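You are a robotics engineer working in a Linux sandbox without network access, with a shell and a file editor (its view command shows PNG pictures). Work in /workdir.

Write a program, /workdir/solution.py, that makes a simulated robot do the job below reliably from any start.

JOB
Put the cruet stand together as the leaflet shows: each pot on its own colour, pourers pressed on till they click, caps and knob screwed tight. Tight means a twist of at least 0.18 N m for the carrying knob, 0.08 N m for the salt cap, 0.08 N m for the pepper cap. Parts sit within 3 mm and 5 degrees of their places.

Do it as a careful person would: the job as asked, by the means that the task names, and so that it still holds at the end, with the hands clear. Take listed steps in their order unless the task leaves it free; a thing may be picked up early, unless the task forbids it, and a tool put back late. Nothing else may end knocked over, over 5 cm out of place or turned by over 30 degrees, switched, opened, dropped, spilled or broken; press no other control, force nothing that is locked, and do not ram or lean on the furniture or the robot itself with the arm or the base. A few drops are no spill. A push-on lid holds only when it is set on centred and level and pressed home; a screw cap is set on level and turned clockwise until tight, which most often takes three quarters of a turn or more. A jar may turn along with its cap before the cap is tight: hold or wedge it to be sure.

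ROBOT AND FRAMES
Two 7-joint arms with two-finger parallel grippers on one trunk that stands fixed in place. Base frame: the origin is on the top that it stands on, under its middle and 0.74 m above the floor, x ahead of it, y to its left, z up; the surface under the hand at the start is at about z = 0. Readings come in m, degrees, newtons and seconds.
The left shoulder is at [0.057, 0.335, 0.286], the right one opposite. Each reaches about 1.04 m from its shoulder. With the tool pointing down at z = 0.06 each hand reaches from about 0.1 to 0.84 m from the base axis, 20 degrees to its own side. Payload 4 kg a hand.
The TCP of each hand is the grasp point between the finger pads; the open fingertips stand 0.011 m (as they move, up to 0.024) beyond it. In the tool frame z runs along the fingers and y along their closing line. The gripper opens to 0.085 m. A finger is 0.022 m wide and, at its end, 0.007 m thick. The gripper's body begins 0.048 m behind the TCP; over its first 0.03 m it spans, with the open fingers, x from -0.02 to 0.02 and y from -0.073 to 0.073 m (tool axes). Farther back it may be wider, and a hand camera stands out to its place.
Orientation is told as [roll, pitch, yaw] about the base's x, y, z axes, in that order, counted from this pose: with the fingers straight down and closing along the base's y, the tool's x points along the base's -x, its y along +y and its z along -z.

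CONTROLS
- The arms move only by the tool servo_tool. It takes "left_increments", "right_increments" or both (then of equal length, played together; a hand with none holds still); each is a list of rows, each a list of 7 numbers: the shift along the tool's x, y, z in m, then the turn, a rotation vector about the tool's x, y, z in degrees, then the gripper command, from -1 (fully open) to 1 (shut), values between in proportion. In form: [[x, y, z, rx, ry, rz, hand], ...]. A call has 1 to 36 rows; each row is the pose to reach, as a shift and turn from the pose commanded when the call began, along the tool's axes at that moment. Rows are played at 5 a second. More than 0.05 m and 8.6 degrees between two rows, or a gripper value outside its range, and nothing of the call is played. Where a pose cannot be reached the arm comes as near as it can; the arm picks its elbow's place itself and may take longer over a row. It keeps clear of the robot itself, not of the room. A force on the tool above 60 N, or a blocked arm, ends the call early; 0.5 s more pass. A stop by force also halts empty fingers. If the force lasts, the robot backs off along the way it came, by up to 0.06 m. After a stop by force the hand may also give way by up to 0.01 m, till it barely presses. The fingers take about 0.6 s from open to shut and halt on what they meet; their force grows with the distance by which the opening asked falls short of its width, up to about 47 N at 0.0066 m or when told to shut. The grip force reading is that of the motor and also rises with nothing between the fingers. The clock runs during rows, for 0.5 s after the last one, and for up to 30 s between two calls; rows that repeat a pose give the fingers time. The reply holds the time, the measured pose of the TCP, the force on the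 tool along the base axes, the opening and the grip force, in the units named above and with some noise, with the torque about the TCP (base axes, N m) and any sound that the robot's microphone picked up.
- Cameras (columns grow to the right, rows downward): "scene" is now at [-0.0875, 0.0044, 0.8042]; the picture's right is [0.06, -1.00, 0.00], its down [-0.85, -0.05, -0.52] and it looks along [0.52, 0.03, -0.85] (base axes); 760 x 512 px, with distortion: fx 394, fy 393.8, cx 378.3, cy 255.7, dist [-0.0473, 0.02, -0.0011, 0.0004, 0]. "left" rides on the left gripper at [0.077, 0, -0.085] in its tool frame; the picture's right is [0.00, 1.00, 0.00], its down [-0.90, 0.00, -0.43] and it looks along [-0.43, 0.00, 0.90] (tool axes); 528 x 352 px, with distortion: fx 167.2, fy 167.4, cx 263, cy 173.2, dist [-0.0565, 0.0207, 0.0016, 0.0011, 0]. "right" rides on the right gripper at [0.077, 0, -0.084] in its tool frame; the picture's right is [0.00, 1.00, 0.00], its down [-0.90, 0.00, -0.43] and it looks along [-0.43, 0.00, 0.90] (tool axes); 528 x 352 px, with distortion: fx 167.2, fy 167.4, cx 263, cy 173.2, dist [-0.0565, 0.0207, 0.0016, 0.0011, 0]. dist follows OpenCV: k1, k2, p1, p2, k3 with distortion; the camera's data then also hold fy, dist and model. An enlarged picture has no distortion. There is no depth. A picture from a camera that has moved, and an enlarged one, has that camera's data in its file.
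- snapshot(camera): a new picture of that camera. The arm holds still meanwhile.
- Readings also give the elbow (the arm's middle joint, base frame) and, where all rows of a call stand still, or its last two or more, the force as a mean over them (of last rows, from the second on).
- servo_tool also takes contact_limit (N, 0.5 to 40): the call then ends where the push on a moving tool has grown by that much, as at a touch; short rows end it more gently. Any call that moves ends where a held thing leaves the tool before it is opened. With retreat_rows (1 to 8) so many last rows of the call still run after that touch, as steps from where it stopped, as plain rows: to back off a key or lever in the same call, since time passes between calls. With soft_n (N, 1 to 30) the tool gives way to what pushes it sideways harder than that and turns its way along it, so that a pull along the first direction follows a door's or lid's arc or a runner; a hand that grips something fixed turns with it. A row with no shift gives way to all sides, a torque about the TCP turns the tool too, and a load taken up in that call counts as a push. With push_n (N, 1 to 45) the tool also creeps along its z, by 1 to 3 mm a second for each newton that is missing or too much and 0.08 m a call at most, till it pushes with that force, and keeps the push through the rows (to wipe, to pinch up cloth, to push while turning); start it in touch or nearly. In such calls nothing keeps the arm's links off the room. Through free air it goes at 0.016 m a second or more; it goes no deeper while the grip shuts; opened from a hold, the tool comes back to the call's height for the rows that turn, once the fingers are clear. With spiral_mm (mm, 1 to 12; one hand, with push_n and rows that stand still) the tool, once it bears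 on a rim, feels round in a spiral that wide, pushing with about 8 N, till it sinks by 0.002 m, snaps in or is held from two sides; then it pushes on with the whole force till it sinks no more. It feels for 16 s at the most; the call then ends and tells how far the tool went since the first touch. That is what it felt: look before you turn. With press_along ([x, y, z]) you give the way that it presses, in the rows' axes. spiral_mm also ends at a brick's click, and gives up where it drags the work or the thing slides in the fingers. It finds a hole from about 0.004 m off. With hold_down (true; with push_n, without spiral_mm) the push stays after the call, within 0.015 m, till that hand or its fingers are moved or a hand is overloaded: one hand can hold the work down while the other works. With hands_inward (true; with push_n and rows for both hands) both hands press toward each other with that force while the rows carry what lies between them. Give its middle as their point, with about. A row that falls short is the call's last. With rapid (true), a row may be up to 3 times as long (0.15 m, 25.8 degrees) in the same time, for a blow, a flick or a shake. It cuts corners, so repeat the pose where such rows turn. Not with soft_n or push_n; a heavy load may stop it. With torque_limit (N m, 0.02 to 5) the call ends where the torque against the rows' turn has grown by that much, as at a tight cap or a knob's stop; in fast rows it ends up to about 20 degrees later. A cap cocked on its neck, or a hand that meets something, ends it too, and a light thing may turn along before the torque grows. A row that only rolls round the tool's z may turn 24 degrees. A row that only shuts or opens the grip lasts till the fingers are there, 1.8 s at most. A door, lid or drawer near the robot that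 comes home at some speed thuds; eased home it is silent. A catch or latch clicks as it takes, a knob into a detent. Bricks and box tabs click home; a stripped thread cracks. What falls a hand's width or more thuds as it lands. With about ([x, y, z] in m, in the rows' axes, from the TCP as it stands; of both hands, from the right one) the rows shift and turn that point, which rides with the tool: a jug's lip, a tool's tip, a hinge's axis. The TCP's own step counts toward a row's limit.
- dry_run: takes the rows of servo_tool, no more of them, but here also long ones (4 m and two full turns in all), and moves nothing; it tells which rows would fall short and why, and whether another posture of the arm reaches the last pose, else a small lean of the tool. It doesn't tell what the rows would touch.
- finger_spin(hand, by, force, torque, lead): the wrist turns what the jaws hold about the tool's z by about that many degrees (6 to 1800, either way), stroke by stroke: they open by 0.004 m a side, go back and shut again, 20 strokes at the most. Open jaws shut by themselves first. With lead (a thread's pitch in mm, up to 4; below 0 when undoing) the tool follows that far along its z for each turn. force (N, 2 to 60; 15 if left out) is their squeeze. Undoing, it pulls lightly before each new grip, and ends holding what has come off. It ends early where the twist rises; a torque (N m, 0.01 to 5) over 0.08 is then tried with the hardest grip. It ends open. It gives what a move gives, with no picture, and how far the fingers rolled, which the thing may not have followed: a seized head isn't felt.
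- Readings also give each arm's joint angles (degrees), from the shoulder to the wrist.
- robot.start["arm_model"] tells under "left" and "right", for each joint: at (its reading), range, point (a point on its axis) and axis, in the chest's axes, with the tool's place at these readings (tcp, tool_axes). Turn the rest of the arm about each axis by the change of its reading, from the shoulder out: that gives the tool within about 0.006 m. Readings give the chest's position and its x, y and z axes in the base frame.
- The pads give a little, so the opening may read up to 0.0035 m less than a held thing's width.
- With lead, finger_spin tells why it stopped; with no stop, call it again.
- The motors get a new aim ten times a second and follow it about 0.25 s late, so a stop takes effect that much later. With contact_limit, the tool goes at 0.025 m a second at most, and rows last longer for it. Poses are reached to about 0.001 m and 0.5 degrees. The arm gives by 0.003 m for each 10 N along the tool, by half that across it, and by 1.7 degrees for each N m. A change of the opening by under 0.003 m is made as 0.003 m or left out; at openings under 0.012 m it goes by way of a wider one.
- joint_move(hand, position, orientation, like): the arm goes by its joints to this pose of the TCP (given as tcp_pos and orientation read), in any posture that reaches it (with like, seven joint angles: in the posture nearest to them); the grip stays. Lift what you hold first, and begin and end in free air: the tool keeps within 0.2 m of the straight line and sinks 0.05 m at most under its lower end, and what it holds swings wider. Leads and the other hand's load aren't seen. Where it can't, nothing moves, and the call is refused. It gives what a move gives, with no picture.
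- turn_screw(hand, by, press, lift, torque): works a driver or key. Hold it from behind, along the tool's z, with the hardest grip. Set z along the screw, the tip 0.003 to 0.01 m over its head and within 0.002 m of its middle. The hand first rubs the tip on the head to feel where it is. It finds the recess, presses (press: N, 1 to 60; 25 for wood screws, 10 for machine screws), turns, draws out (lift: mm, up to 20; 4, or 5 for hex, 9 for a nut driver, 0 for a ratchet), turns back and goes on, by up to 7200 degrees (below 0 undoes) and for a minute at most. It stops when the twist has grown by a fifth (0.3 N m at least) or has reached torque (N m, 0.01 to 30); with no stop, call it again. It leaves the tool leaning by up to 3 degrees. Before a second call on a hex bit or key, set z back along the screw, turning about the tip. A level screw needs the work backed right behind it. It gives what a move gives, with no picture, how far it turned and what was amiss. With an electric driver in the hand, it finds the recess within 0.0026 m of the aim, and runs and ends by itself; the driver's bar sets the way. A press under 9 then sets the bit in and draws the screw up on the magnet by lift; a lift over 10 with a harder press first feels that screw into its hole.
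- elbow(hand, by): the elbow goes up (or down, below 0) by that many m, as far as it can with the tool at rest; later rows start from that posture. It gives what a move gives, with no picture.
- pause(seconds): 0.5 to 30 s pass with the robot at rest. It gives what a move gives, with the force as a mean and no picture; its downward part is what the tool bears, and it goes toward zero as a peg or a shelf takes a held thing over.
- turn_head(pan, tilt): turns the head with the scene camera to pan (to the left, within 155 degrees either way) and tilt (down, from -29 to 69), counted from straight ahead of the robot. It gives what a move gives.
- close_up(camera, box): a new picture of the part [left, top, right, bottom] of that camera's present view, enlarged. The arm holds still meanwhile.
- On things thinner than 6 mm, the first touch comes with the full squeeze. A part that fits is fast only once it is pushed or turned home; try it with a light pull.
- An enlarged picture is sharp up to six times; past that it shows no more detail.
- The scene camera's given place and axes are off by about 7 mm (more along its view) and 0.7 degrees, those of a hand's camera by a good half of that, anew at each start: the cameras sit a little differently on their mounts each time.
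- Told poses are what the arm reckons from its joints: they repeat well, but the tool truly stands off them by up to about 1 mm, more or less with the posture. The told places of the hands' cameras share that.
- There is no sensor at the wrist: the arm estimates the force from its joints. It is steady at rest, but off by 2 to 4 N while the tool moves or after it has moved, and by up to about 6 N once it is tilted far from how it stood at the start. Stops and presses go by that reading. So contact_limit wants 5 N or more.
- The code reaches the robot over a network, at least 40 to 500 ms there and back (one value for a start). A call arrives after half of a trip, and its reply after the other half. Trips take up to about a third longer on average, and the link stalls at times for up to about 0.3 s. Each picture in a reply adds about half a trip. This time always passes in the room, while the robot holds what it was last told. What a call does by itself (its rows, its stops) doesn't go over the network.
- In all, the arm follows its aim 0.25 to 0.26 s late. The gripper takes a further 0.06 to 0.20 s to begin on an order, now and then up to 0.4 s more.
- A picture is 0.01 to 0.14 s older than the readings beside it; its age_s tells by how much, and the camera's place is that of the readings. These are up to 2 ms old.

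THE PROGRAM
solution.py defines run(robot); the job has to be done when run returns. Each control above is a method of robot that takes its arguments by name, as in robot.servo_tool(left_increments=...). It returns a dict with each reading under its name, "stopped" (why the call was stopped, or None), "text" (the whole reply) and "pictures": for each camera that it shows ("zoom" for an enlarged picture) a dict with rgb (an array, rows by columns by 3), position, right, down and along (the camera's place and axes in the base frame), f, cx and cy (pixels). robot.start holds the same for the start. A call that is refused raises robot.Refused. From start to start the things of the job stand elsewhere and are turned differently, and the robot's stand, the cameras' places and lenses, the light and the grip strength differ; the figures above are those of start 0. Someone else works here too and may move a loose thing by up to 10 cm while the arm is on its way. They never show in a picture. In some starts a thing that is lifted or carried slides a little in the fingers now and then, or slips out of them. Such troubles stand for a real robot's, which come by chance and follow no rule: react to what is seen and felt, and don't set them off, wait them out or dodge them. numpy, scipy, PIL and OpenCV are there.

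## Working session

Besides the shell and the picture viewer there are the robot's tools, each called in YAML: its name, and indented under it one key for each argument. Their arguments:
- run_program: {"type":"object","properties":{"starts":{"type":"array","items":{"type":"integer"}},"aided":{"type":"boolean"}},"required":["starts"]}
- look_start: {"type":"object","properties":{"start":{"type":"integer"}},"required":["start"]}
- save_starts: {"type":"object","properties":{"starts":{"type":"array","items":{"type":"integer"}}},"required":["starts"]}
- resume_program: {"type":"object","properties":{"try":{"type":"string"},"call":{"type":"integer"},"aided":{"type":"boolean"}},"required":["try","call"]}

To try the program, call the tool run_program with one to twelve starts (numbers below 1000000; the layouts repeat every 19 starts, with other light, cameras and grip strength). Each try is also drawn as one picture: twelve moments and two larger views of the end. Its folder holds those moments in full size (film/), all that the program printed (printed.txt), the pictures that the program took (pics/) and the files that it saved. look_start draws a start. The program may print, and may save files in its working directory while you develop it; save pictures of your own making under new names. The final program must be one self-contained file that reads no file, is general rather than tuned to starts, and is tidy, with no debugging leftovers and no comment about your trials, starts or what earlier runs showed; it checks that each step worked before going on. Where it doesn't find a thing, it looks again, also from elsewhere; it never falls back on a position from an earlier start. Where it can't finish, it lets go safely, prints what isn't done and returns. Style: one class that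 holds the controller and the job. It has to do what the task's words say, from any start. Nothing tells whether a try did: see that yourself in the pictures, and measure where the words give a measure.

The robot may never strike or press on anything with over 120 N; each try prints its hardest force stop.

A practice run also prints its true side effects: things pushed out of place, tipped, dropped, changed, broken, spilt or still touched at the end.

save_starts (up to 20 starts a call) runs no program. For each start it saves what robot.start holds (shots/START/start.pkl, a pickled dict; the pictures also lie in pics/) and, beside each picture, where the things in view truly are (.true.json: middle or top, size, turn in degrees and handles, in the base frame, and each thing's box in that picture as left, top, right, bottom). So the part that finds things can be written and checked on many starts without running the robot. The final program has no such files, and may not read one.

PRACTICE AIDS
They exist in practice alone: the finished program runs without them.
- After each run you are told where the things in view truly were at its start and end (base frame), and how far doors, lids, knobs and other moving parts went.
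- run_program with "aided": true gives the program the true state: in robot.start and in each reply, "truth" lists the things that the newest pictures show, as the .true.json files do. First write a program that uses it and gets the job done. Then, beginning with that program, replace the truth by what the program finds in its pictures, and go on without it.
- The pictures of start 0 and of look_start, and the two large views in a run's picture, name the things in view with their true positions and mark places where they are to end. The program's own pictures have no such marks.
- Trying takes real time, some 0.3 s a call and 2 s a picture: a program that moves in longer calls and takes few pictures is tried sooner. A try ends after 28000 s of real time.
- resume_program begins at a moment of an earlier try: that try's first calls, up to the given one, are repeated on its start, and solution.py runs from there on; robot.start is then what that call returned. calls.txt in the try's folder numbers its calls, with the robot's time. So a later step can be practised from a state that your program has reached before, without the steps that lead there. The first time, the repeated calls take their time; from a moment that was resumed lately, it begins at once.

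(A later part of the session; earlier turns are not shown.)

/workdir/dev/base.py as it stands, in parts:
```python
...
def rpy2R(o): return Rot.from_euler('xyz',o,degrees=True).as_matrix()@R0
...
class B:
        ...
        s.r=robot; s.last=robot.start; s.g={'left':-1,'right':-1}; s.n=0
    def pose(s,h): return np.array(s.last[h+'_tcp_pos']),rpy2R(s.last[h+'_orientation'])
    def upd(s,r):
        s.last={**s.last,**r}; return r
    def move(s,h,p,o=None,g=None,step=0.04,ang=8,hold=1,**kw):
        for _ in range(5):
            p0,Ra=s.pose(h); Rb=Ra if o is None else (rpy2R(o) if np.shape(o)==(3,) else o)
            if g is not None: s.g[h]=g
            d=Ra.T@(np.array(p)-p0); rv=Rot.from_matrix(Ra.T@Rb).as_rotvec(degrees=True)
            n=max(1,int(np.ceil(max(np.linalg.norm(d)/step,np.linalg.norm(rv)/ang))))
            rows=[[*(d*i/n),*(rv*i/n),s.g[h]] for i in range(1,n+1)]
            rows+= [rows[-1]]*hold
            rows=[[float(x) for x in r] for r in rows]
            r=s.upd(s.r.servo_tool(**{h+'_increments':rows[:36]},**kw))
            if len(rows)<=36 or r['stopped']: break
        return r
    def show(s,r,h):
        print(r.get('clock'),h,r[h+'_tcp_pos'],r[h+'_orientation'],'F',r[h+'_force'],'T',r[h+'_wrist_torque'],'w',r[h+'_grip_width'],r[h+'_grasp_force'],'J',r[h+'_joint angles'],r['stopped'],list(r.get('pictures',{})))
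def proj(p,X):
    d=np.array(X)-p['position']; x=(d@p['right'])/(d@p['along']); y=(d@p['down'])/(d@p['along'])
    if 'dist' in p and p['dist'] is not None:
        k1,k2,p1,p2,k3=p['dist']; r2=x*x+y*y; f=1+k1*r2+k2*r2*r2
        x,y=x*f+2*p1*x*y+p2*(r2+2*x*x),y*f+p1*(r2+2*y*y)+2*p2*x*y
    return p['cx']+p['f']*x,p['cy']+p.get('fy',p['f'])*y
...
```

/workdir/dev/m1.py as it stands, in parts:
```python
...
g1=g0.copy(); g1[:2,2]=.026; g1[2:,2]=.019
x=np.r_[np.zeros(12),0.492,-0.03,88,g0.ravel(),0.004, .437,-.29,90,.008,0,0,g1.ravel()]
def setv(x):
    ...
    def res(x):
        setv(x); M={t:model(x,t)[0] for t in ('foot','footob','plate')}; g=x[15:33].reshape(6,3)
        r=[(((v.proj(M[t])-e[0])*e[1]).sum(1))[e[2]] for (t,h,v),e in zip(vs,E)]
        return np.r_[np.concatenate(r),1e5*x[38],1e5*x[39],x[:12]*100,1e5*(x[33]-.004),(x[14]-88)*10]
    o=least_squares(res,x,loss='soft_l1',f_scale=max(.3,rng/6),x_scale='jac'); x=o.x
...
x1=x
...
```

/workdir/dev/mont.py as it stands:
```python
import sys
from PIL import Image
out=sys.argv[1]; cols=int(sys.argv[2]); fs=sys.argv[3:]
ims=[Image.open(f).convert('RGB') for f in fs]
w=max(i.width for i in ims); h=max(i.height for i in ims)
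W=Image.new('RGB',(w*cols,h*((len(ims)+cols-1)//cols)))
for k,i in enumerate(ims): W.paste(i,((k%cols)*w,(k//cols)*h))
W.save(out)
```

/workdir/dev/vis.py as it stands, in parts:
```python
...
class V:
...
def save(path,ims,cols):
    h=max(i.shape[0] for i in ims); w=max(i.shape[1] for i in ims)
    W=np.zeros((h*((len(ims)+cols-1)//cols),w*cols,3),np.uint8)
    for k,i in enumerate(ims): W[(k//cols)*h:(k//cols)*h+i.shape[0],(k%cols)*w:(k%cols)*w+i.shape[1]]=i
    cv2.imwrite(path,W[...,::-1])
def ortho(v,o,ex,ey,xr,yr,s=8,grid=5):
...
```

View /tmp/a.png

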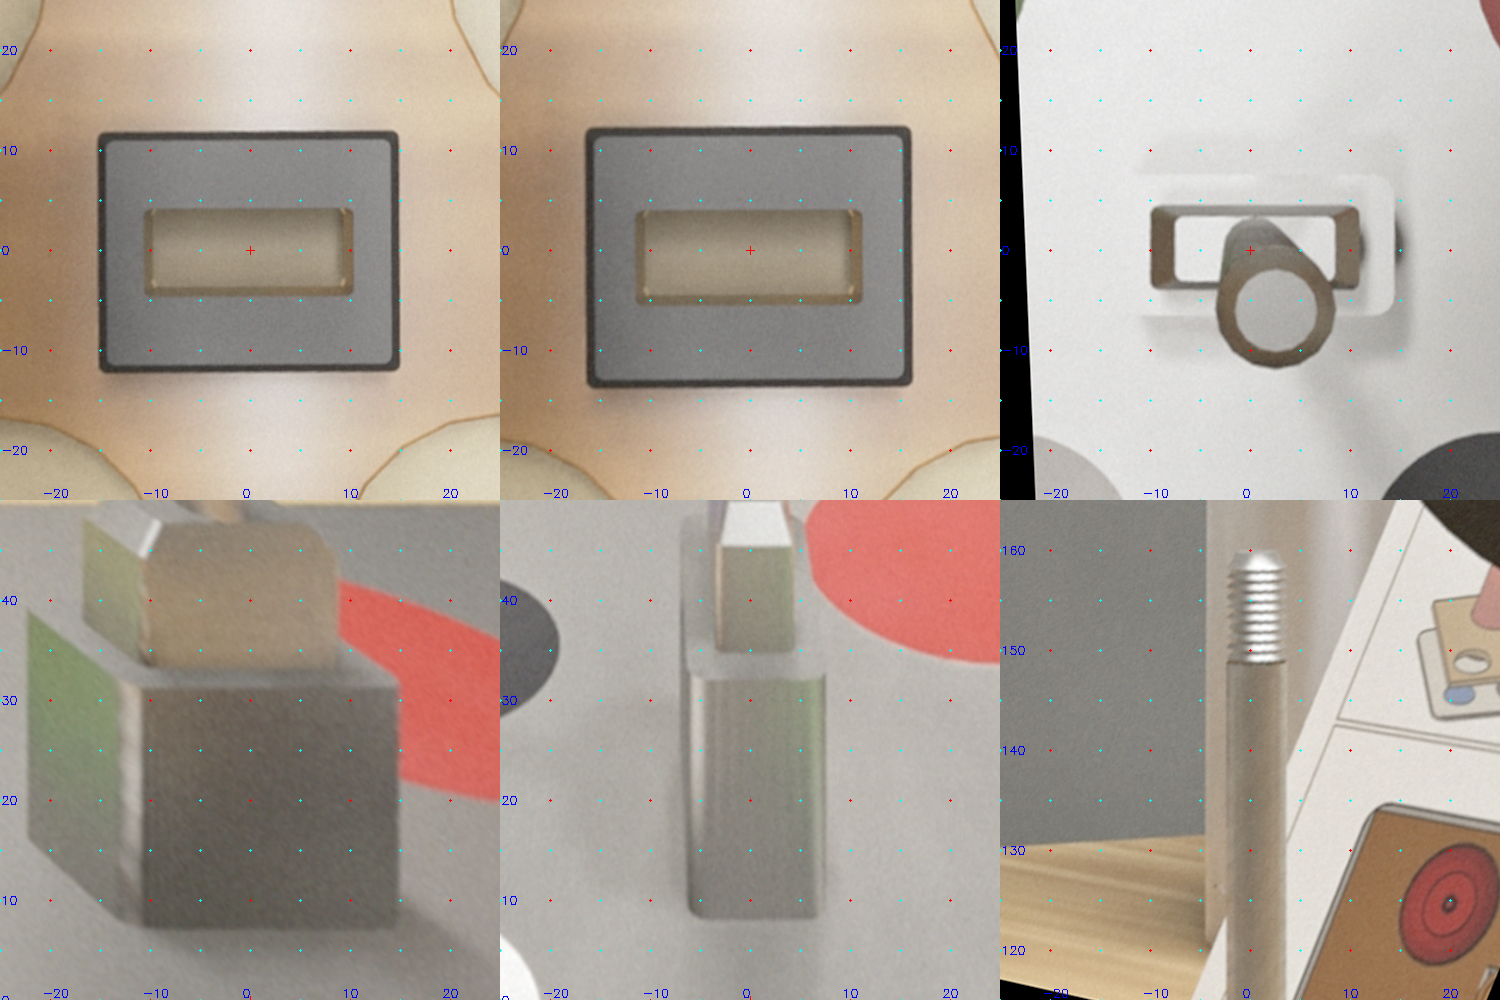

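```bash
cd /workdir/dev; python3 -c "
import numpy as np; x=np.load('/tmp/x1.npy'); print(x[33],x[38],x[39])"
sed -i 's/1e5\*(x\[33\]-.004)/1e8*(x[33]-.006)/; s/1e5\*x\[38\],1e5\*x\[39\]/1e8*x[38],1e8*x[39]/; s/g0.ravel(),0.004/g0.ravel(),0.006/' m1.py; python3 m1.py | tail -28 | head -16
cat > m2.py <<'EOF'
from vis import *
x=np.load('/tmp/x1.npy')
log=pickle.load(open('/workdir/runs/007_start3/log.pkl','rb'))
G=lambda tag:[V(p,x[:6] if h=='right' else x[6:12]) for t,h,p,_ in log if t==tag]
ims=[]
def side(tag,c,zr,w=25,s=6):
    v=G(tag)[0]; d=np.array([*c,0])-v.t; d[2]=0; d/=np.linalg.norm(d)
    print(tag,'slope',(v.t[2]-np.mean(zr)/1e3)/np.linalg.norm(v.t[:2]-c))
    ims.append(ortho(v,np.array([*c,0.004]),[d[1],-d[0],0],[0,0,1],(-w,w),zr,s))
side('knob',[.51,.314],(-15,50))
side('pepper',[.47,.23],(10,75))
side('salt',[.47,.16],(10,75))
side('pcap',[.529,.223],(-25,40))
side('pourer',[.613,-.262],(-20,45))
side('tooth',[.4,.23],(25,90))
side('piri',[.4,.16],(35,100))
side('vinegar',[.553,-.228],(60,125))
side('vneck',[.553,-.228],(70,135))
side('sleevetop',[.4,.3],(60,125))
save('/tmp/a.png',ims,5)
EOF
python3 m2.py
```

```text
0.00787878397614949 -3.08671600747035e-14 1.9517061710588076e-14
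2 0.430981812790877
[-6.08 -5.02  2.19 -4.51 -1.2  -3.33] [ 0.78 -4.12  2.41  4.62 10.28 -6.03] [491.29 -29.8 ] 87.98735838518321
[[ 46.16  32.06  21.77]
 [-46.04  32.02  21.74]
 [ 79.28 -36.1   14.82]
 [ 27.16 -36.11  14.76]
 [-26.77 -36.18  14.93]
 [-79.05 -36.15  14.76]]
[ 437.1  -290.36] 90.2121384067774 7.623103568880204
[[ 46.08  31.92  24.01]
 [-46.55  32.63  24.7 ]
 [ 78.88 -35.86  17.36]
 [ 27.59 -36.49  17.66]
 [-27.51 -35.51  16.75]
 [-78.15 -36.14  17.29]]
foot right [-0.12 -0.12] 0.5026816119063305
knob slope 0.8262509791668363
pepper slope 0.45262129471164686
salt slope 1.0179659219717951
pcap slope 0.5649735081170624
pourer slope 0.9257577850822831
tooth slope 0.3751033109430692
piri slope 0.5501729515347119
vinegar slope 0.6386570259311065
vneck slope 0.5841647977346976
sleevetop slope 0.32023768344237447
```

View /tmp/a.png

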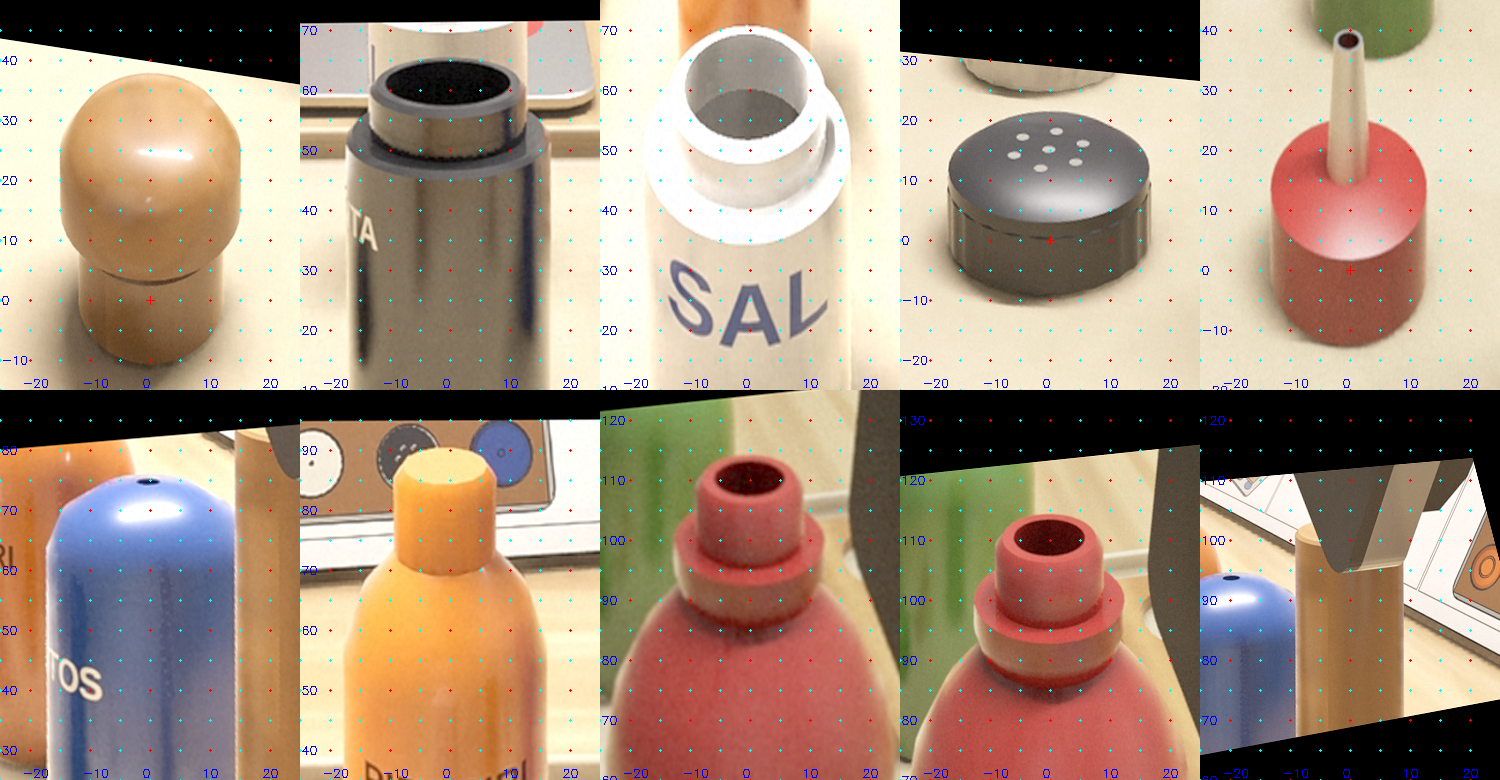

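```bash
cd /workdir; cat > dev/ex.py <<'EOF'
from base import *
def Rz(a): return Rot.from_euler('z',a,degrees=True).as_matrix()
def reach(w):  # fingertip beyond the TCP at opening w
    return float(np.interp(w,[0,.02,.035,.05,.06,.07,.085],[.024,.0236,.0225,.0205,.0185,.016,.011]))
class X(B):
    def __init__(s,robot,g=None):
        super().__init__(robot); s.cmd={}
        if g: s.g.update(g)
        for h in('left','right'): s.cmd[h]=np.r_[s.last[h+'_tcp_pos'],s.last[h+'_orientation']]
        if s.cmd['left'][5]<-45: s.cmd['left'][5]+=360
        if s.cmd['right'][5]>45: s.cmd['right'][5]-=360
        s.pl=[]
    def sync(s,h):
        m=np.r_[s.last[h+'_tcp_pos'],s.last[h+'_orientation']]; m[5]+=360*round((s.cmd[h][5]-m[5])/360); s.cmd[h]=m
    def rows(s,h,poses):
        p0,Ra=s.cmd[h][:3],rpy2R(s.cmd[h][3:])
        return [[float(v) for v in [*(Ra.T@(q[:3]-p0)),*Rot.from_matrix(Ra.T@rpy2R(q[3:])).as_rotvec(degrees=True),s.g[h]]] for q in poses]
    def play(s,h,poses,tag='',**kw):
        r=s.upd(s.r.servo_tool(**{h+'_increments':s.rows(h,poses)},**kw))
        s.cmd[h]=np.array(poses[-1],float)
        if r['stopped'] or 'push_n' in kw or 'soft_n' in kw: s.sync(h)
        s.rep(r,h,tag); return r
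    def rep(s,r,h,tag=''):
        std=('clock','left_','right_','chest','head pan','left joints','right joints')
        ex=[l for l in r['text'].split('\n') if not l.startswith(std)]
        print('%6.1f'%r['clock'],tag,h[0],np.round(np.array(r[h+'_tcp_pos'])*1e3,1).tolist(),r[h+'_orientation'],'F',r[h+'_force'],'Tz',r[h+'_wrist_torque'][2],'w',r[h+'_grip_width'],r[h+'_grasp_force'],'J',[round(j) for j in r[h+'_joint angles']],ex or '')
    def go(s,h,p,o=None,w=None,step=.04,ang=8,hold=1,tag='',**kw):
        q=np.r_[p,s.cmd[h][3:] if o is None else o]; a=s.cmd[h].copy()
        if w is not None: s.g[h]=float(np.clip(1-2*w/.085,-1,1))
        n=max(1,int(np.ceil(max(np.linalg.norm(q[:3]-a[:3])/step,np.linalg.norm(q[3:]-a[3:])/ang))))
        P=[a+(q-a)*i/n for i in range(1,n+1)]+[q]*hold
        k=20 if abs(q[5]-a[5])>160 else 36
        for i in range(0,len(P),k):
            r=s.play(h,P[i:i+k],tag,**kw)
            if r['stopped']: break
        return r
    def rel(s,h,d,**kw): return s.go(h,s.cmd[h][:3]+d,**kw)
    def grip(s,h,w,hold=2): return s.go(h,s.cmd[h][:3],w=w,hold=hold,tag='grip')
    def down(s,h): return [float(v) for v in rpy2R(s.cmd[h][3:]).T@[0,0,-1]]
    def Z(s,h,X,half,tag=''):
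        p,R=s.pose(h)
        if not hasattr(s,'cam0'): s.cam0=pickle.load(open('/workdir/shots/3/start.pkl','rb'))
        st=s.cam0; c=st['pictures'][h]; T=R@rpy2R(st[h+'_orientation']).T
        c={**c,'position':p+T@(c['position']-st[h+'_tcp_pos']),'right':T@c['right'],'down':T@c['down'],'along':T@c['along']}
        u,v=proj(c,X); d=(np.array(X)-c['position'])@c['along']; w=half*c['f']/d
        box=[max(0,int(u-w*1.5)),int(max(0,v-w)),min(528,int(u+w*1.5)),min(352,int(v+w))]
        r=s.r.close_up(camera=h,box=box); s.pl.append((tag,h,r['pictures']['zoom'],s.pose(h))); pickle.dump(s.pl,open('log.pkl','wb'))
        return r
    def truth(s,r=None):
        r=r or s.r.snapshot(camera='scene'); T=r['truth']
        T=T if isinstance(T,list) else T['things']
        return {t['name']:t for t in T}
EOF
cat > solution.py <<'EOF'
import sys,os
sys.path.insert(0,'/workdir/dev')
from ex import *
def run(robot):
    b=X(robot); h='right'
    print(type(robot.start['truth']), str(robot.start['truth'])[:300])
    b.go('left',[0.45,0.35,0.33],[0,0,60])
    P=np.array([.437,-.29,0]); F=np.array([.492,-.03,0]); py,fy=90,88
    def pose(c,yaw,zb):  # plate bottom at zb
        o=[0,-25,yaw-360]; R=rpy2R(o); u=Rz(yaw)[:,0]
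        tip=c-u*.004+[0,0,zb+.004+.0015+.011*np.sin(np.radians(25))]
        return tip-R[:,2]*reach(.024),o
    p,o=pose(P,py,.004)
    b.go(h,[p[0],p[1],.25],[0,0,o[2]],w=.045)
    b.go(h,p+[0,0,.06],o); b.go(h,p,o,step=.015,hold=2)
    b.Z(h,P+[0,0,.01],.05)
    b.grip(h,0)
    b.Z(h,P+[0,0,.01],.05)
    b.go(h,p+[0,0,.18],step=.025)
    robot.snapshot(camera='right')
    p,o=pose(F,fy,.175)
    b.go(h,p,o,step=.03,hold=2)
    b.go(h,p,o,hold=2); b.go(h,p,o,hold=2)
    b.go('left',[0.49,0.17,0.22],[0,-25,268])
    b.Z('left',F+[0,0,.2],.08)
    b.go(h,p+[0,0,-.035],step=.005,contact_limit=6)
    b.Z('left',F+[0,0,.17],.08)
    b.go(h,pose(F,fy,.055)[0],step=.005,contact_limit=6)
    b.Z('left',F+[0,0,.1],.09)
    b.go(h,pose(F,fy,.025)[0],step=.003,contact_limit=8)
    b.Z('left',F+[0,0,.1],.09)
    print(b.truth())
EOF
```

```text
(no output)
```

run_program:
  starts: [3]
  aided: true

```text
start 3: the program ran to its end; ended at 50 s after 23 calls; force stops 0; side effects: cruet rack is still touched; picture: runs/008_start3/film.png
truly, at the start (base frame, m): cruet stand foot middle [0.492, -0.03, 0.079], turned 88.0 degrees; holder plate middle [0.437, -0.29, 0.012], turned 90.0 degrees; handle sleeve middle [0.4, 0.3, 0.054], turned 90.0 degrees; oil cruet middle [0.553, -0.352, 0.059], turned 90.0 degrees; vinegar cruet middle [0.553, -0.228, 0.059], turned 90.0 degrees; salt shaker middle [0.47, 0.16, 0.034], turned 90.0 degrees; pepper shaker middle [0.47, 0.23, 0.034], turned 90.0 degrees; piri-piri bottle middle [0.4, 0.16, 0.047], turned 90.0 degrees; toothpick pot middle [0.4, 0.23, 0.041], turned 90.0 degrees; carrying knob middle [0.51, 0.314, 0.019], turned 113.0 degrees; oil pourer middle [0.613, -0.318, 0.023], turned 90.0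 degrees; vinegar pourer middle [0.613, -0.262, 0.023], turned 90.0 degrees; salt cap middle [0.545, 0.16, 0.011], turned 90.0 degrees; pepper cap middle [0.529, 0.223, 0.011], turned 91.0 degrees; shaker tray middle [0.505, 0.23, 0.013], turned 90.0 degrees; cruet stand leaflet middle [0.186, 0.003, 0.133], turned 96.0 degrees
truly, at the end (base frame, m): cruet stand foot middle [0.492, -0.03, 0.079], turned 88.0 degrees; holder plate middle [0.492, -0.03, 0.038], turned 88.0 degrees; handle sleeve middle [0.4, 0.3, 0.054], turned 90.0 degrees; oil cruet middle [0.553, -0.352, 0.059], turned 90.0 degrees; vinegar cruet middle [0.553, -0.228, 0.059], turned 90.0 degrees; salt shaker middle [0.47, 0.16, 0.034], turned 90.0 degrees; pepper shaker middle [0.47, 0.23, 0.034], turned 90.0 degrees; piri-piri bottle middle [0.4, 0.16, 0.047], turned 90.0 degrees; toothpick pot middle [0.4, 0.23, 0.041], turned 90.0 degrees; carrying knob middle [0.51, 0.314, 0.019], turned 113.0 degrees; oil pourer middle [0.613, -0.318, 0.023], turned 90.0 degrees; vinegar pourer middle [0.613, -0.262, 0.023], turned 90.0 degrees; salt cap middle [0.545, 0.16, 0.011], turned 90.0 degrees; pepper cap middle [0.529, 0.223, 0.011], turned 91.0 degrees; shaker tray middle [0.505, 0.23, 0.013], turned 90.0 degrees; cruet tray middle [0.505, -0.29, 0.006], turned 90.0 degrees
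e': 'cruet stand foot', 'centre': [0.492, -0.03, 0.079], 'size': [0.216, 0.134, 0.157], 'yaw': 88.0, 'tilt': 0, 'foot_top_z': [0.0, 0.157]}, 'holder plate': {'name': 'holder plate', 'centre': [0.492, -0.03, 0.038], 'size': [0.208, 0.126, 0.016], 'yaw': 88.0, 'tilt': 0, 'foot_top_z': [0.03, 0.046]}, 'handle sleeve': {'name': 'handle sleeve', 'centre': [0.4, 0.3, 0.054], 'size': [0.018, 0.018, 0.1], 'yaw': 90.0, 'tilt': 0, 'foot_top_z': [0.004, 0.104]}, 'oil cruet': {'name': 'oil cruet', 'centre': [0.553, -0.352, 0.059], 'size': [0.048, 0.048, 0.11], 'yaw': 90.0, 'tilt': 0, 'foot_top_z': [0.004, 0.114]}, 'vinegar cruet': {'name': 'vinegar cruet', 'centre': [0.553, -0.228, 0.059], 'size': [0.048, 0.048, 0.11], 'yaw': 90.0, 'tilt': 0, 'foot_top_z': [0.004, 0.114]}, 'salt shaker': {'name': 'salt shaker', 'centre': [0.47, 0.16, 0.034], 'size': [0.034, 0.034, 0.06], 'yaw': 90.0, 'tilt': 0, 'foot_top_z': [0.004, 0.064]}, 'pepper shaker': {'name': 'pepper shaker', 'centre': [0.47, 0.23, 0.034], 'size': [0.034, 0.034, 0.06], 'yaw': 90.0, 'tilt': 0, 'foot_top_z': [0.004, 0.064]}, 'piri-piri bottle': {'name': 'piri-piri bottle', 'centre': [0.4, 0.16, 0.047], 'size': [0.034, 0.034, 0.086], 'yaw': 90.0, 'tilt': 0, 'foot_top_z': [0.004, 0.09]}, 'toothpick pot': {'name': 'toothpick pot', 'centre': [0.4, 0.23, 0.041], 'size': [0.034, 0.034, 0.073], 'yaw': 90.0, 'tilt': 0, 'foot_top_z': [0.004, 0.077]}, 'carrying knob': {'name': 'carrying knob', 'centre': [0.51, 0.314, 0.019], 'size': [0.03, 0.03, 0.03], 'yaw': 113.0, 'tilt': 0, 'foot_top_z': [0.004, 0.035]}, 'oil pourer': {'name': 'oil pourer', 'centre': [0.613, -0.318, 0.023], 'size': [0.026, 0.026, 0.038], 'yaw': 90.0, 'tilt': 0, 'foot_top_z': [0.004, 0.042]}, 'vinegar pourer': {'name': 'vinegar pourer', 'centre': [0.613, -0.262, 0.023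], 'size': [0.026, 0.026, 0.038], 'yaw': 90.0, 'tilt': 0, 'foot_top_z': [0.004, 0.042]}, 'salt cap': {'name': 'salt cap', 'centre': [0.545, 0.16, 0.011], 'size': [0.034, 0.034, 0.014], 'yaw': 90.0, 'tilt': 0, 'foot_top_z': [0.004, 0.018]}, 'pepper cap': {'name': 'pepper cap', 'centre': [0.529, 0.223, 0.011], 'size': [0.034, 0.034, 0.014], 'yaw': 91.0, 'tilt': 0, 'foot_top_z': [0.004, 0.018]}, 'shaker tray': {'name': 'shaker tray', 'centre': [0.505, 0.23, 0.013], 'size': [0.23, 0.3, 0.026], 'yaw': 90.0, 'tilt': 0, 'foot_top_z': [0.0, 0.026]}, 'cruet tray': {'name': 'cruet tray', 'centre': [0.505, -0.29, 0.006], 'size': [0.23, 0.3, 0.012], 'yaw': 90.0, 'tilt': 0, 'foot_top_z': [0.0, 0.012]}}
```

```bash
cd /workdir; cat > dev/last.sh <<'EOF'
#!/bin/bash
# last.sh [cols] : montage of the newest run's pictures
d=$(ls -d /workdir/runs/* | tail -1); echo $d
python3 /workdir/dev/mont.py /tmp/a.png ${1:-3} $(ls $d/pics/*.png | grep -v -e 000_ -e _scene)
EOF
chmod +x dev/last.sh; dev/last.sh 4; cut -c1-260 runs/008*/printed.txt
```

```text
/workdir/runs/008_start3
<class 'list'> [{'name': 'cruet stand foot', 'centre': [0.492, -0.03, 0.079], 'size': [0.216, 0.134, 0.157], 'yaw': 88.0, 'tilt': 0, 'foot_top_z': [0.0, 0.157]}, {'name': 'holder plate', 'centre': [0.437, -0.29, 0.012], 'size': [0.208, 0.126, 0.016], 'yaw': 90
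   2.6  l [449.8, 351.0, 329.6] [-0.2, 0.0, 60.0] F [0.9, -1.9, -0.4] Tz 0.16 w 0.0853 0.0 J [-38, 16, -46, 89, 12, 80, 111] 
   7.5  r [407.3, -214.4, 288.5] [-0.1, -0.2, -158.8] F [-0.8, -0.5, 0.4] Tz -0.14 w 0.0452 0.0 J [21, 10, 4, 100, -1, 71, 4] 
  11.4  r [436.5, -303.2, 249.6] [0.0, -0.2, 90.2] F [-1.3, -1.3, 1.0] Tz -0.06 w 0.0452 0.0 J [21, 13, 22, 103, -6, 64, -87] 
  13.3  r [437.0, -303.5, 95.6] [-0.1, -25.1, 90.3] F [-1.7, 1.0, 0.8] Tz -0.05 w 0.0452 0.1 J [-14, 32, 2, 116, -36, 46, -45] 
  15.5  r [437.1, -303.3, 34.9] [-0.2, -25.0, 90.3] F [-2.1, 1.1, -1.9] Tz -0.13 w 0.0452 0.0 J [-17, 40, -1, 118, -41, 37, -37] 
  18.0 grip r [436.9, -303.5, 35.7] [-0.2, -25.1, 90.3] F [-2.2, 1.1, -0.4] Tz -0.21 w 0.0241 37.6 J [-17, 40, -1, 118, -41, 37, -38] 
  21.4  r [437.5, -304.0, 215.1] [-0.2, -25.0, 90.3] F [-1.9, 0.4, 0.4] Tz -0.06 w 0.0241 37.4 J [-11, 19, 6, 108, -29, 64, -58] 
  25.1  r [491.3, -43.6, 205.9] [-0.1, -25.0, 88.2] F [-2.7, 0.3, -0.9] Tz -0.02 w 0.0241 37.4 J [20, 27, 0, 96, -30, 51, -94] 
  26.7  r [491.3, -43.8, 206.0] [-0.1, -24.9, 88.2] F [-2.7, 0.4, -1.0] Tz -0.01 w 0.0241 38.0 J [20, 27, 0, 96, -30, 51, -94] 
  28.2  r [491.3, -43.8, 205.9] [-0.1, -24.9, 88.2] F [-2.8, 0.2, -0.9] Tz -0.01 w 0.0241 37.7 J [20, 27, 0, 96, -30, 51, -94] 
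  33.1  l [479.4, 217.4, 248.3] [-0.1, -18.5, -145.8] F [0.0, -0.3, 1.0] Tz 0.09 w 0.0853 0.1 J [-2, 31, -14, 80, -6, 83, -44] 
  35.7  l [490.3, 170.2, 219.8] [-0.1, -25.0, -92.0] F [0.6, 0.0, 0.8] Tz 0.02 w 0.0853 0.1 J [-1, 24, -7, 98, -26, 59, -79] 
  39.0  r [491.4, -43.5, 171.2] [-0.1, -24.9, 88.1] F [-2.4, -0.3, 0.2] Tz -0.22 w 0.0241 38.0 J [19, 30, -1, 99, -32, 46, -90] 
  44.2  r [491.2, -43.9, 86.2] [-0.1, -25.0, 88.1] F [-1.2, 1.1, -0.6] Tz -0.04 w 0.0241 38.1 J [16, 39, -5, 104, -38, 34, -81] 
  48.1  r [491.8, -43.7, 62.1] [-0.1, -25.0, 88.1] F [-2.3, 2.1, -1.5] Tz -0.08 w 0.0241 38.0 J [16, 42, -7, 104, -39, 30, -78] ["stopped in row 11 (right hand): the force on the tool changed by as much as was asked; the commanded pose now lies on the row's li
{'cruet stand foot': {'name': 'cruet stand foot', 'centre': [0.492, -0.03, 0.079], 'size': [0.216, 0.134, 0.157], 'yaw': 88.0, 'tilt': 0, 'foot_top_z': [0.0, 0.157]}, 'holder plate': {'name': 'holder plate', 'centre': [0.492, -0.03, 0.038], 'size': [0.208, 0.1
```

View /tmp/a.png

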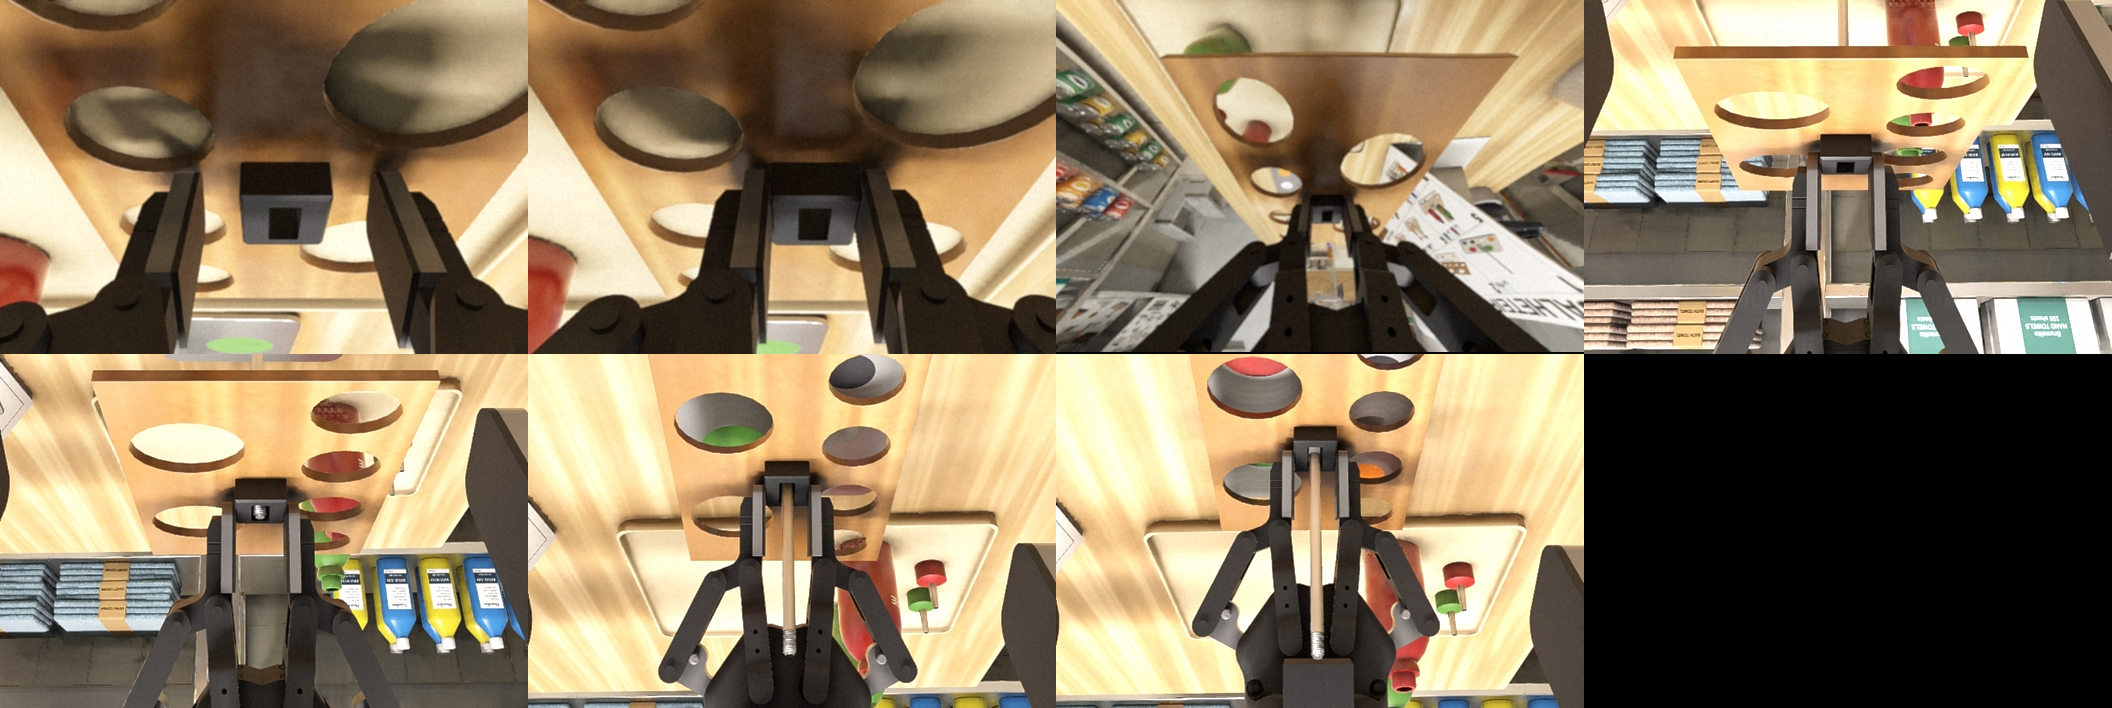

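```bash
cd /workdir; grep stopped runs/008*/printed.txt | cut -c130-; tail -4 runs/008*/calls.txt
cat > solution.py <<'EOF'
import sys,os
sys.path.insert(0,'/workdir/dev')
from ex import *
def run(robot):
    b=X(robot,{'right':1}); h='right'
    F=np.array([.492,-.03,0]); fy=88
    b.grip(h,.045)
    b.rel(h,[0,-.02,.04]); b.go(h,[.49,-.15,.25]); b.go(h,[.45,-.3,.3],[0,0,-180],w=.085)
    h='left'
    S=np.array([.4,.3,0])
    b.go(h,S+[0,0,.2],[0,0,180],w=.04)
    zg=.104-.022+reach(.018)
    b.go(h,S+[0,0,zg],step=.02); b.grip(h,0); b.Z(h,S+[0,0,.06],.05)
    b.go(h,S+[0,0,zg+.17],step=.03)
    b.go(h,F+[0,0,zg+.165],step=.03,hold=2); b.Z(h,F+[0,0,.2],.05)
    b.go(h,F+[0,0,zg+.135],step=.005,contact_limit=6)
    b.go(h,F+[0,0,zg+.035],step=.005,contact_limit=8)
    b.grip(h,.04); b.rel(h,[0,0,.1]); b.Z(h,F+[0,0,.14],.03)
    K=np.array([.51,.314,0])
    b.go(h,K+[0,0,.2],w=.05)
    zg=.004+.013+reach(.03)
    b.go(h,K+[0,0,zg],step=.03); b.grip(h,0); b.Z(h,K+[0,0,.02],.03)
    b.go(h,K+[0,0,zg+.17],step=.03)
    b.go(h,F+[0,0,zg+.165],step=.03,hold=2); b.Z(h,F+[0,0,.17],.03)
    b.go(h,F+[0,0,zg+.135],step=.003,contact_limit=6)
    b.Z(h,F+[0,0,.17],.03)
    for i in range(4):
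        r=b.upd(robot.finger_spin(hand=h,by=720,force=20,torque=.25,lead=1.0)); b.rep(r,h,'spin'); b.sync(h)
        b.Z(h,F+[0,0,.17],.03)
        t=b.truth(); print(t['carrying knob'],t['cruet stand foot']['yaw'])
        if 'twist' in r['text'] and i>0: break
EOF
```

```text
"stopped in row 11 (right hand): the force on the tool changed by as much as was asked; the commanded pose now lies on the row's line, as far along as the tool got"]
20 44.7 s close_up
21 48.1 s servo_tool
22 48.6 s close_up
23 49.2 s snapshot
```

resume_program:
  try: "008_start3"
  call: 21
  aided: true

```text
start 3: the program ran to its end; ended at 287 s after 37 calls; force stops 0; side effects: none; picture: runs/009_start3/film.png
truly, at the start (base frame, m): cruet stand foot middle [0.492, -0.03, 0.079], turned 88.0 degrees; holder plate middle [0.437, -0.29, 0.012], turned 90.0 degrees; handle sleeve middle [0.4, 0.3, 0.054], turned 90.0 degrees; oil cruet middle [0.553, -0.352, 0.059], turned 90.0 degrees; vinegar cruet middle [0.553, -0.228, 0.059], turned 90.0 degrees; salt shaker middle [0.47, 0.16, 0.034], turned 90.0 degrees; pepper shaker middle [0.47, 0.23, 0.034], turned 90.0 degrees; piri-piri bottle middle [0.4, 0.16, 0.047], turned 90.0 degrees; toothpick pot middle [0.4, 0.23, 0.041], turned 90.0 degrees; carrying knob middle [0.51, 0.314, 0.019], turned 113.0 degrees; oil pourer middle [0.613, -0.318, 0.023], turned 90.0 degrees; vinegar pourer middle [0.613, -0.262, 0.023], turned 90.0 degrees; salt cap middle [0.545, 0.16, 0.011], turned 90.0 degrees; pepper cap middle [0.529, 0.223, 0.011], turned 91.0 degrees; shaker tray middle [0.505, 0.23, 0.013], turned 90.0 degrees; cruet stand leaflet middle [0.186, 0.003, 0.133], turned 96.0 degrees
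truly, at the end (base frame, m): cruet stand foot middle [0.492, -0.029, 0.079], turned 88.0 degrees; holder plate middle [0.493, -0.03, 0.038], turned 88.0 degrees; handle sleeve middle [0.493, -0.029, 0.096], turned 90.0 degrees; oil cruet middle [0.553, -0.352, 0.059], turned 90.0 degrees; vinegar cruet middle [0.553, -0.228, 0.059], turned 90.0 degrees; salt shaker middle [0.47, 0.16, 0.034], turned 90.0 degrees; pepper shaker middle [0.47, 0.23, 0.034], turned 90.0 degrees; piri-piri bottle middle [0.4, 0.16, 0.047], turned 90.0 degrees; toothpick pot middle [0.4, 0.23, 0.041], turned 90.0 degrees; carrying knob middle [0.492, -0.029, 0.161], turned 104.0 degrees; oil pourer middle [0.613, -0.318, 0.023], turned 90.0 degrees; vinegar pourer middle [0.613, -0.262, 0.023], turned 90.0 degrees; salt cap middle [0.545, 0.16, 0.011], turned 90.0 degrees; pepper cap middle [0.529, 0.223, 0.011], turned 91.0 degrees; cruet tray middle [0.505, -0.29, 0.006], turned 90.0 degrees; cruet stand leaflet middle [0.186, 0.003, 0.133], turned 96.0 degrees
.8 grip l [492.6, -30.2, 147.9] [0.0, -0.2, 180.0] F [-0.4, -1.0, 0.3] Tz 0.18 w 0.0397 0.1 J [29, 44, -20, 74, 15, 65, -50] 
  83.5  l [492.3, -30.1, 248.9] [0.0, -0.2, 179.9] F [1.2, -1.8, -1.0] Tz 0.09 w 0.0397 0.0 J [30, 39, -21, 64, 13, 80, -48] 
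  87.2  l [509.7, 314.4, 199.6] [0.0, -0.2, 180.0] F [3.0, -1.8, 0.2] Tz 0.16 w 0.0496 0.0 J [-11, 27, -19, 94, 10, 61, -11] 
  89.5  l [510.2, 314.0, 39.5] [0.0, -0.2, 180.0] F [1.8, -1.0, -0.1] Tz 0.09 w 0.0496 0.0 J [-8, 42, -15, 104, 17, 36, -17] 
  91.6 grip l [510.3, 314.1, 40.0] [0.0, -0.2, 180.0] F [1.9, -0.9, 0.3] Tz 0.08 w 0.0299 37.9 J [-8, 42, -15, 104, 17, 36, -17] 
  94.5  l [509.7, 314.0, 210.1] [0.0, -0.2, 180.0] F [1.8, -0.5, -0.9] Tz 0.17 w 0.0299 37.9 J [-11, 26, -19, 93, 9, 62, -10] 
  98.2  l [492.2, -29.9, 204.8] [0.0, -0.2, 180.0] F [-0.2, -1.7, 2.2] Tz 0.08 w 0.0299 37.9 J [30, 41, -19, 69, 13, 73, -49] 
 101.5  l [492.2, -30.0, 187.8] [0.0, -0.2, 180.0] F [1.6, -1.4, 1.1] Tz 0.18 w 0.0299 37.8 J [29, 42, -20, 70, 14, 70, -49] ["stopped in row 9 (left hand): the force on the tool changed by as much as was asked; the commanded pose now lies on the row's line, as far along as the tool got"]
 151.4 spin l [491.6, -30.0, 185.8] [0.4, -0.5, -0.5] F [-0.6, -1.0, 0.1] Tz 0.12 w 0.0444 0.1 J [19, 47, -44, 71, 32, 75, 118] ['fingers rolled: 720.0', 'strokes: 5']
{'name': 'carrying knob', 'centre': [0.492, -0.03, 0.165], 'size': [0.03, 0.03, 0.03], 'yaw': 112.0, 'tilt': 0, 'foot_top_z': [0.15, 0.18]} 88.0
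 211.2 spin l [492.2, -29.5, 184.5] [-0.4, -0.6, -0.9] F [0.7, -2.4, -0.5] Tz 0.1 w 0.0444 0.0 J [19, 46, -41, 72, 30, 72, 121] ['fingers rolled: 720.0', 'strokes: 5']
{'name': 'carrying knob', 'centre': [0.492, -0.029, 0.163], 'size': [0.03, 0.03, 0.03], 'yaw': 112.0, 'tilt': 0, 'foot_top_z': [0.148, 0.178]} 88.0
 272.2 spin l [492.1, -29.5, 182.6] [-0.7, -0.5, -1.6] F [0.6, -1.7, 0.6] Tz 0.11 w 0.0444 0.1 J [19, 46, -41, 72, 30, 72, 122] ['fingers rolled: 720.0', 'strokes: 5']
{'name': 'carrying knob', 'centre': [0.492, -0.029, 0.161], 'size': [0.03, 0.03, 0.03], 'yaw': 111.0, 'tilt': 0, 'foot_top_z': [0.146, 0.176]} 88.0
 285.4 spin l [492.1, -29.6, 182.5] [-0.6, -0.6, -7.8] F [1.6, -2.3, 0.2] Tz 0.2 w 0.0444 0.1 J [19, 46, -42, 72, 31, 72, 127] ['fingers rolled: 1.0', 'strokes: 2', 'stopped: the twist at the wrist rose to the torque asked for']
{'name': 'carrying knob', 'centre': [0.492, -0.029, 0.161], 'size': [0.03, 0.03, 0.03], 'yaw': 104.0, 'tilt': 0, 'foot_top_z': [0.146, 0.176]} 88.0
```

```bash
cd /workdir; dev/last.sh 4; cut -c1-420 runs/009*/printed.txt
```

```text
/workdir/runs/009_start3
  49.9 grip r [492.0, -43.6, 62.1] [-0.1, -25.0, 88.2] F [-2.0, 2.1, -1.9] Tz -0.08 w 0.0452 0.0 J [16, 42, -7, 104, -39, 30, -78] 
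  51.4  r [491.4, -63.5, 102.5] [-0.2, -25.0, 88.2] F [-1.1, 1.3, -1.9] Tz 0.01 w 0.0452 0.0 J [15, 36, -4, 104, -37, 36, -80] 
  53.5  r [490.3, -150.2, 250.0] [-0.2, -24.9, 88.1] F [-0.6, 0.5, 0.5] Tz -0.01 w 0.0452 0.0 J [8, 21, 2, 97, -29, 61, -84] 
  57.1  r [450.0, -300.0, 300.0] [0.0, -0.1, -179.9] F [0.0, -0.9, -0.7] Tz 0.1 w 0.0853 0.0 J [-2, 13, -8, 94, 2, 74, -6] 
  60.6  l [399.8, 299.7, 200.2] [0.0, -0.1, 179.9] F [0.7, -0.6, 0.5] Tz -0.11 w 0.0397 0.0 J [-9, 13, -16, 114, 5, 54, -10] 
  62.8  l [399.9, 299.7, 105.7] [0.0, -0.2, 180.0] F [1.1, -1.8, 0.2] Tz 0.14 w 0.0397 0.0 J [-6, 24, -14, 122, 9, 35, -14] 
  64.8 grip l [400.1, 299.8, 106.0] [0.0, -0.2, 180.0] F [1.3, -1.7, 0.6] Tz 0.15 w 0.018 37.9 J [-6, 24, -14, 122, 9, 35, -14] 
  67.8  l [399.6, 299.4, 276.0] [0.0, -0.2, 180.0] F [1.3, -1.5, -0.6] Tz 0.12 w 0.018 38.0 J [-9, 8, -16, 105, 2, 68, -7] 
  71.5  l [491.9, -30.3, 270.7] [0.0, -0.2, 179.9] F [2.0, -0.9, -0.5] Tz 0.15 w 0.018 37.5 J [30, 38, -21, 60, 13, 83, -48] 
  74.5  l [491.4, -30.4, 240.3] [0.0, -0.2, 180.0] F [1.5, -0.9, 2.2] Tz 0.14 w 0.018 37.8 J [30, 39, -21, 65, 13, 78, -48] 
  79.7  l [492.6, -30.2, 148.0] [0.0, -0.2, 180.0] F [-0.5, -1.0, 1.2] Tz 0.17 w 0.018 37.4 J [29, 44, -20, 74, 15, 65, -50] ["stopped in row 21 (left hand): the force on the tool changed by as much as was asked; the commanded pose now lies on the row's line, as far along as the tool got"]
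  81.8 grip l [492.6, -30.2, 147.9] [0.0, -0.2, 180.0] F [-0.4, -1.0, 0.3] Tz 0.18 w 0.0397 0.1 J [29, 44, -20, 74, 15, 65, -50] 
  83.5  l [492.3, -30.1, 248.9] [0.0, -0.2, 179.9] F [1.2, -1.8, -1.0] Tz 0.09 w 0.0397 0.0 J [30, 39, -21, 64, 13, 80, -48] 
  87.2  l [509.7, 314.4, 199.6] [0.0, -0.2, 180.0] F [3.0, -1.8, 0.2] Tz 0.16 w 0.0496 0.0 J [-11, 27, -19, 94, 10, 61, -11] 
  89.5  l [510.2, 314.0, 39.5] [0.0, -0.2, 180.0] F [1.8, -1.0, -0.1] Tz 0.09 w 0.0496 0.0 J [-8, 42, -15, 104, 17, 36, -17] 
  91.6 grip l [510.3, 314.1, 40.0] [0.0, -0.2, 180.0] F [1.9, -0.9, 0.3] Tz 0.08 w 0.0299 37.9 J [-8, 42, -15, 104, 17, 36, -17] 
  94.5  l [509.7, 314.0, 210.1] [0.0, -0.2, 180.0] F [1.8, -0.5, -0.9] Tz 0.17 w 0.0299 37.9 J [-11, 26, -19, 93, 9, 62, -10] 
  98.2  l [492.2, -29.9, 204.8] [0.0, -0.2, 180.0] F [-0.2, -1.7, 2.2] Tz 0.08 w 0.0299 37.9 J [30, 41, -19, 69, 13, 73, -49] 
 101.5  l [492.2, -30.0, 187.8] [0.0, -0.2, 180.0] F [1.6, -1.4, 1.1] Tz 0.18 w 0.0299 37.8 J [29, 42, -20, 70, 14, 70, -49] ["stopped in row 9 (left hand): the force on the tool changed by as much as was asked; the commanded pose now lies on the row's line, as far along as the tool got"]
 151.4 spin l [491.6, -30.0, 185.8] [0.4, -0.5, -0.5] F [-0.6, -1.0, 0.1] Tz 0.12 w 0.0444 0.1 J [19, 47, -44, 71, 32, 75, 118] ['fingers rolled: 720.0', 'strokes: 5']
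{'name': 'carrying knob', 'centre': [0.492, -0.03, 0.165], 'size': [0.03, 0.03, 0.03], 'yaw': 112.0, 'tilt': 0, 'foot_top_z': [0.15, 0.18]} 88.0
 211.2 spin l [492.2, -29.5, 184.5] [-0.4, -0.6, -0.9] F [0.7, -2.4, -0.5] Tz 0.1 w 0.0444 0.0 J [19, 46, -41, 72, 30, 72, 121] ['fingers rolled: 720.0', 'strokes: 5']
{'name': 'carrying knob', 'centre': [0.492, -0.029, 0.163], 'size': [0.03, 0.03, 0.03], 'yaw': 112.0, 'tilt': 0, 'foot_top_z': [0.148, 0.178]} 88.0
 272.2 spin l [492.1, -29.5, 182.6] [-0.7, -0.5, -1.6] F [0.6, -1.7, 0.6] Tz 0.11 w 0.0444 0.1 J [19, 46, -41, 72, 30, 72, 122] ['fingers rolled: 720.0', 'strokes: 5']
{'name': 'carrying knob', 'centre': [0.492, -0.029, 0.161], 'size': [0.03, 0.03, 0.03], 'yaw': 111.0, 'tilt': 0, 'foot_top_z': [0.146, 0.176]} 88.0
 285.4 spin l [492.1, -29.6, 182.5] [-0.6, -0.6, -7.8] F [1.6, -2.3, 0.2] Tz 0.2 w 0.0444 0.1 J [19, 46, -42, 72, 31, 72, 127] ['fingers rolled: 1.0', 'strokes: 2', 'stopped: the twist at the wrist rose to the torque asked for']
{'name': 'carrying knob', 'centre': [0.492, -0.029, 0.161], 'size': [0.03, 0.03, 0.03], 'yaw': 104.0, 'tilt': 0, 'foot_top_z': [0.146, 0.176]} 88.0
```

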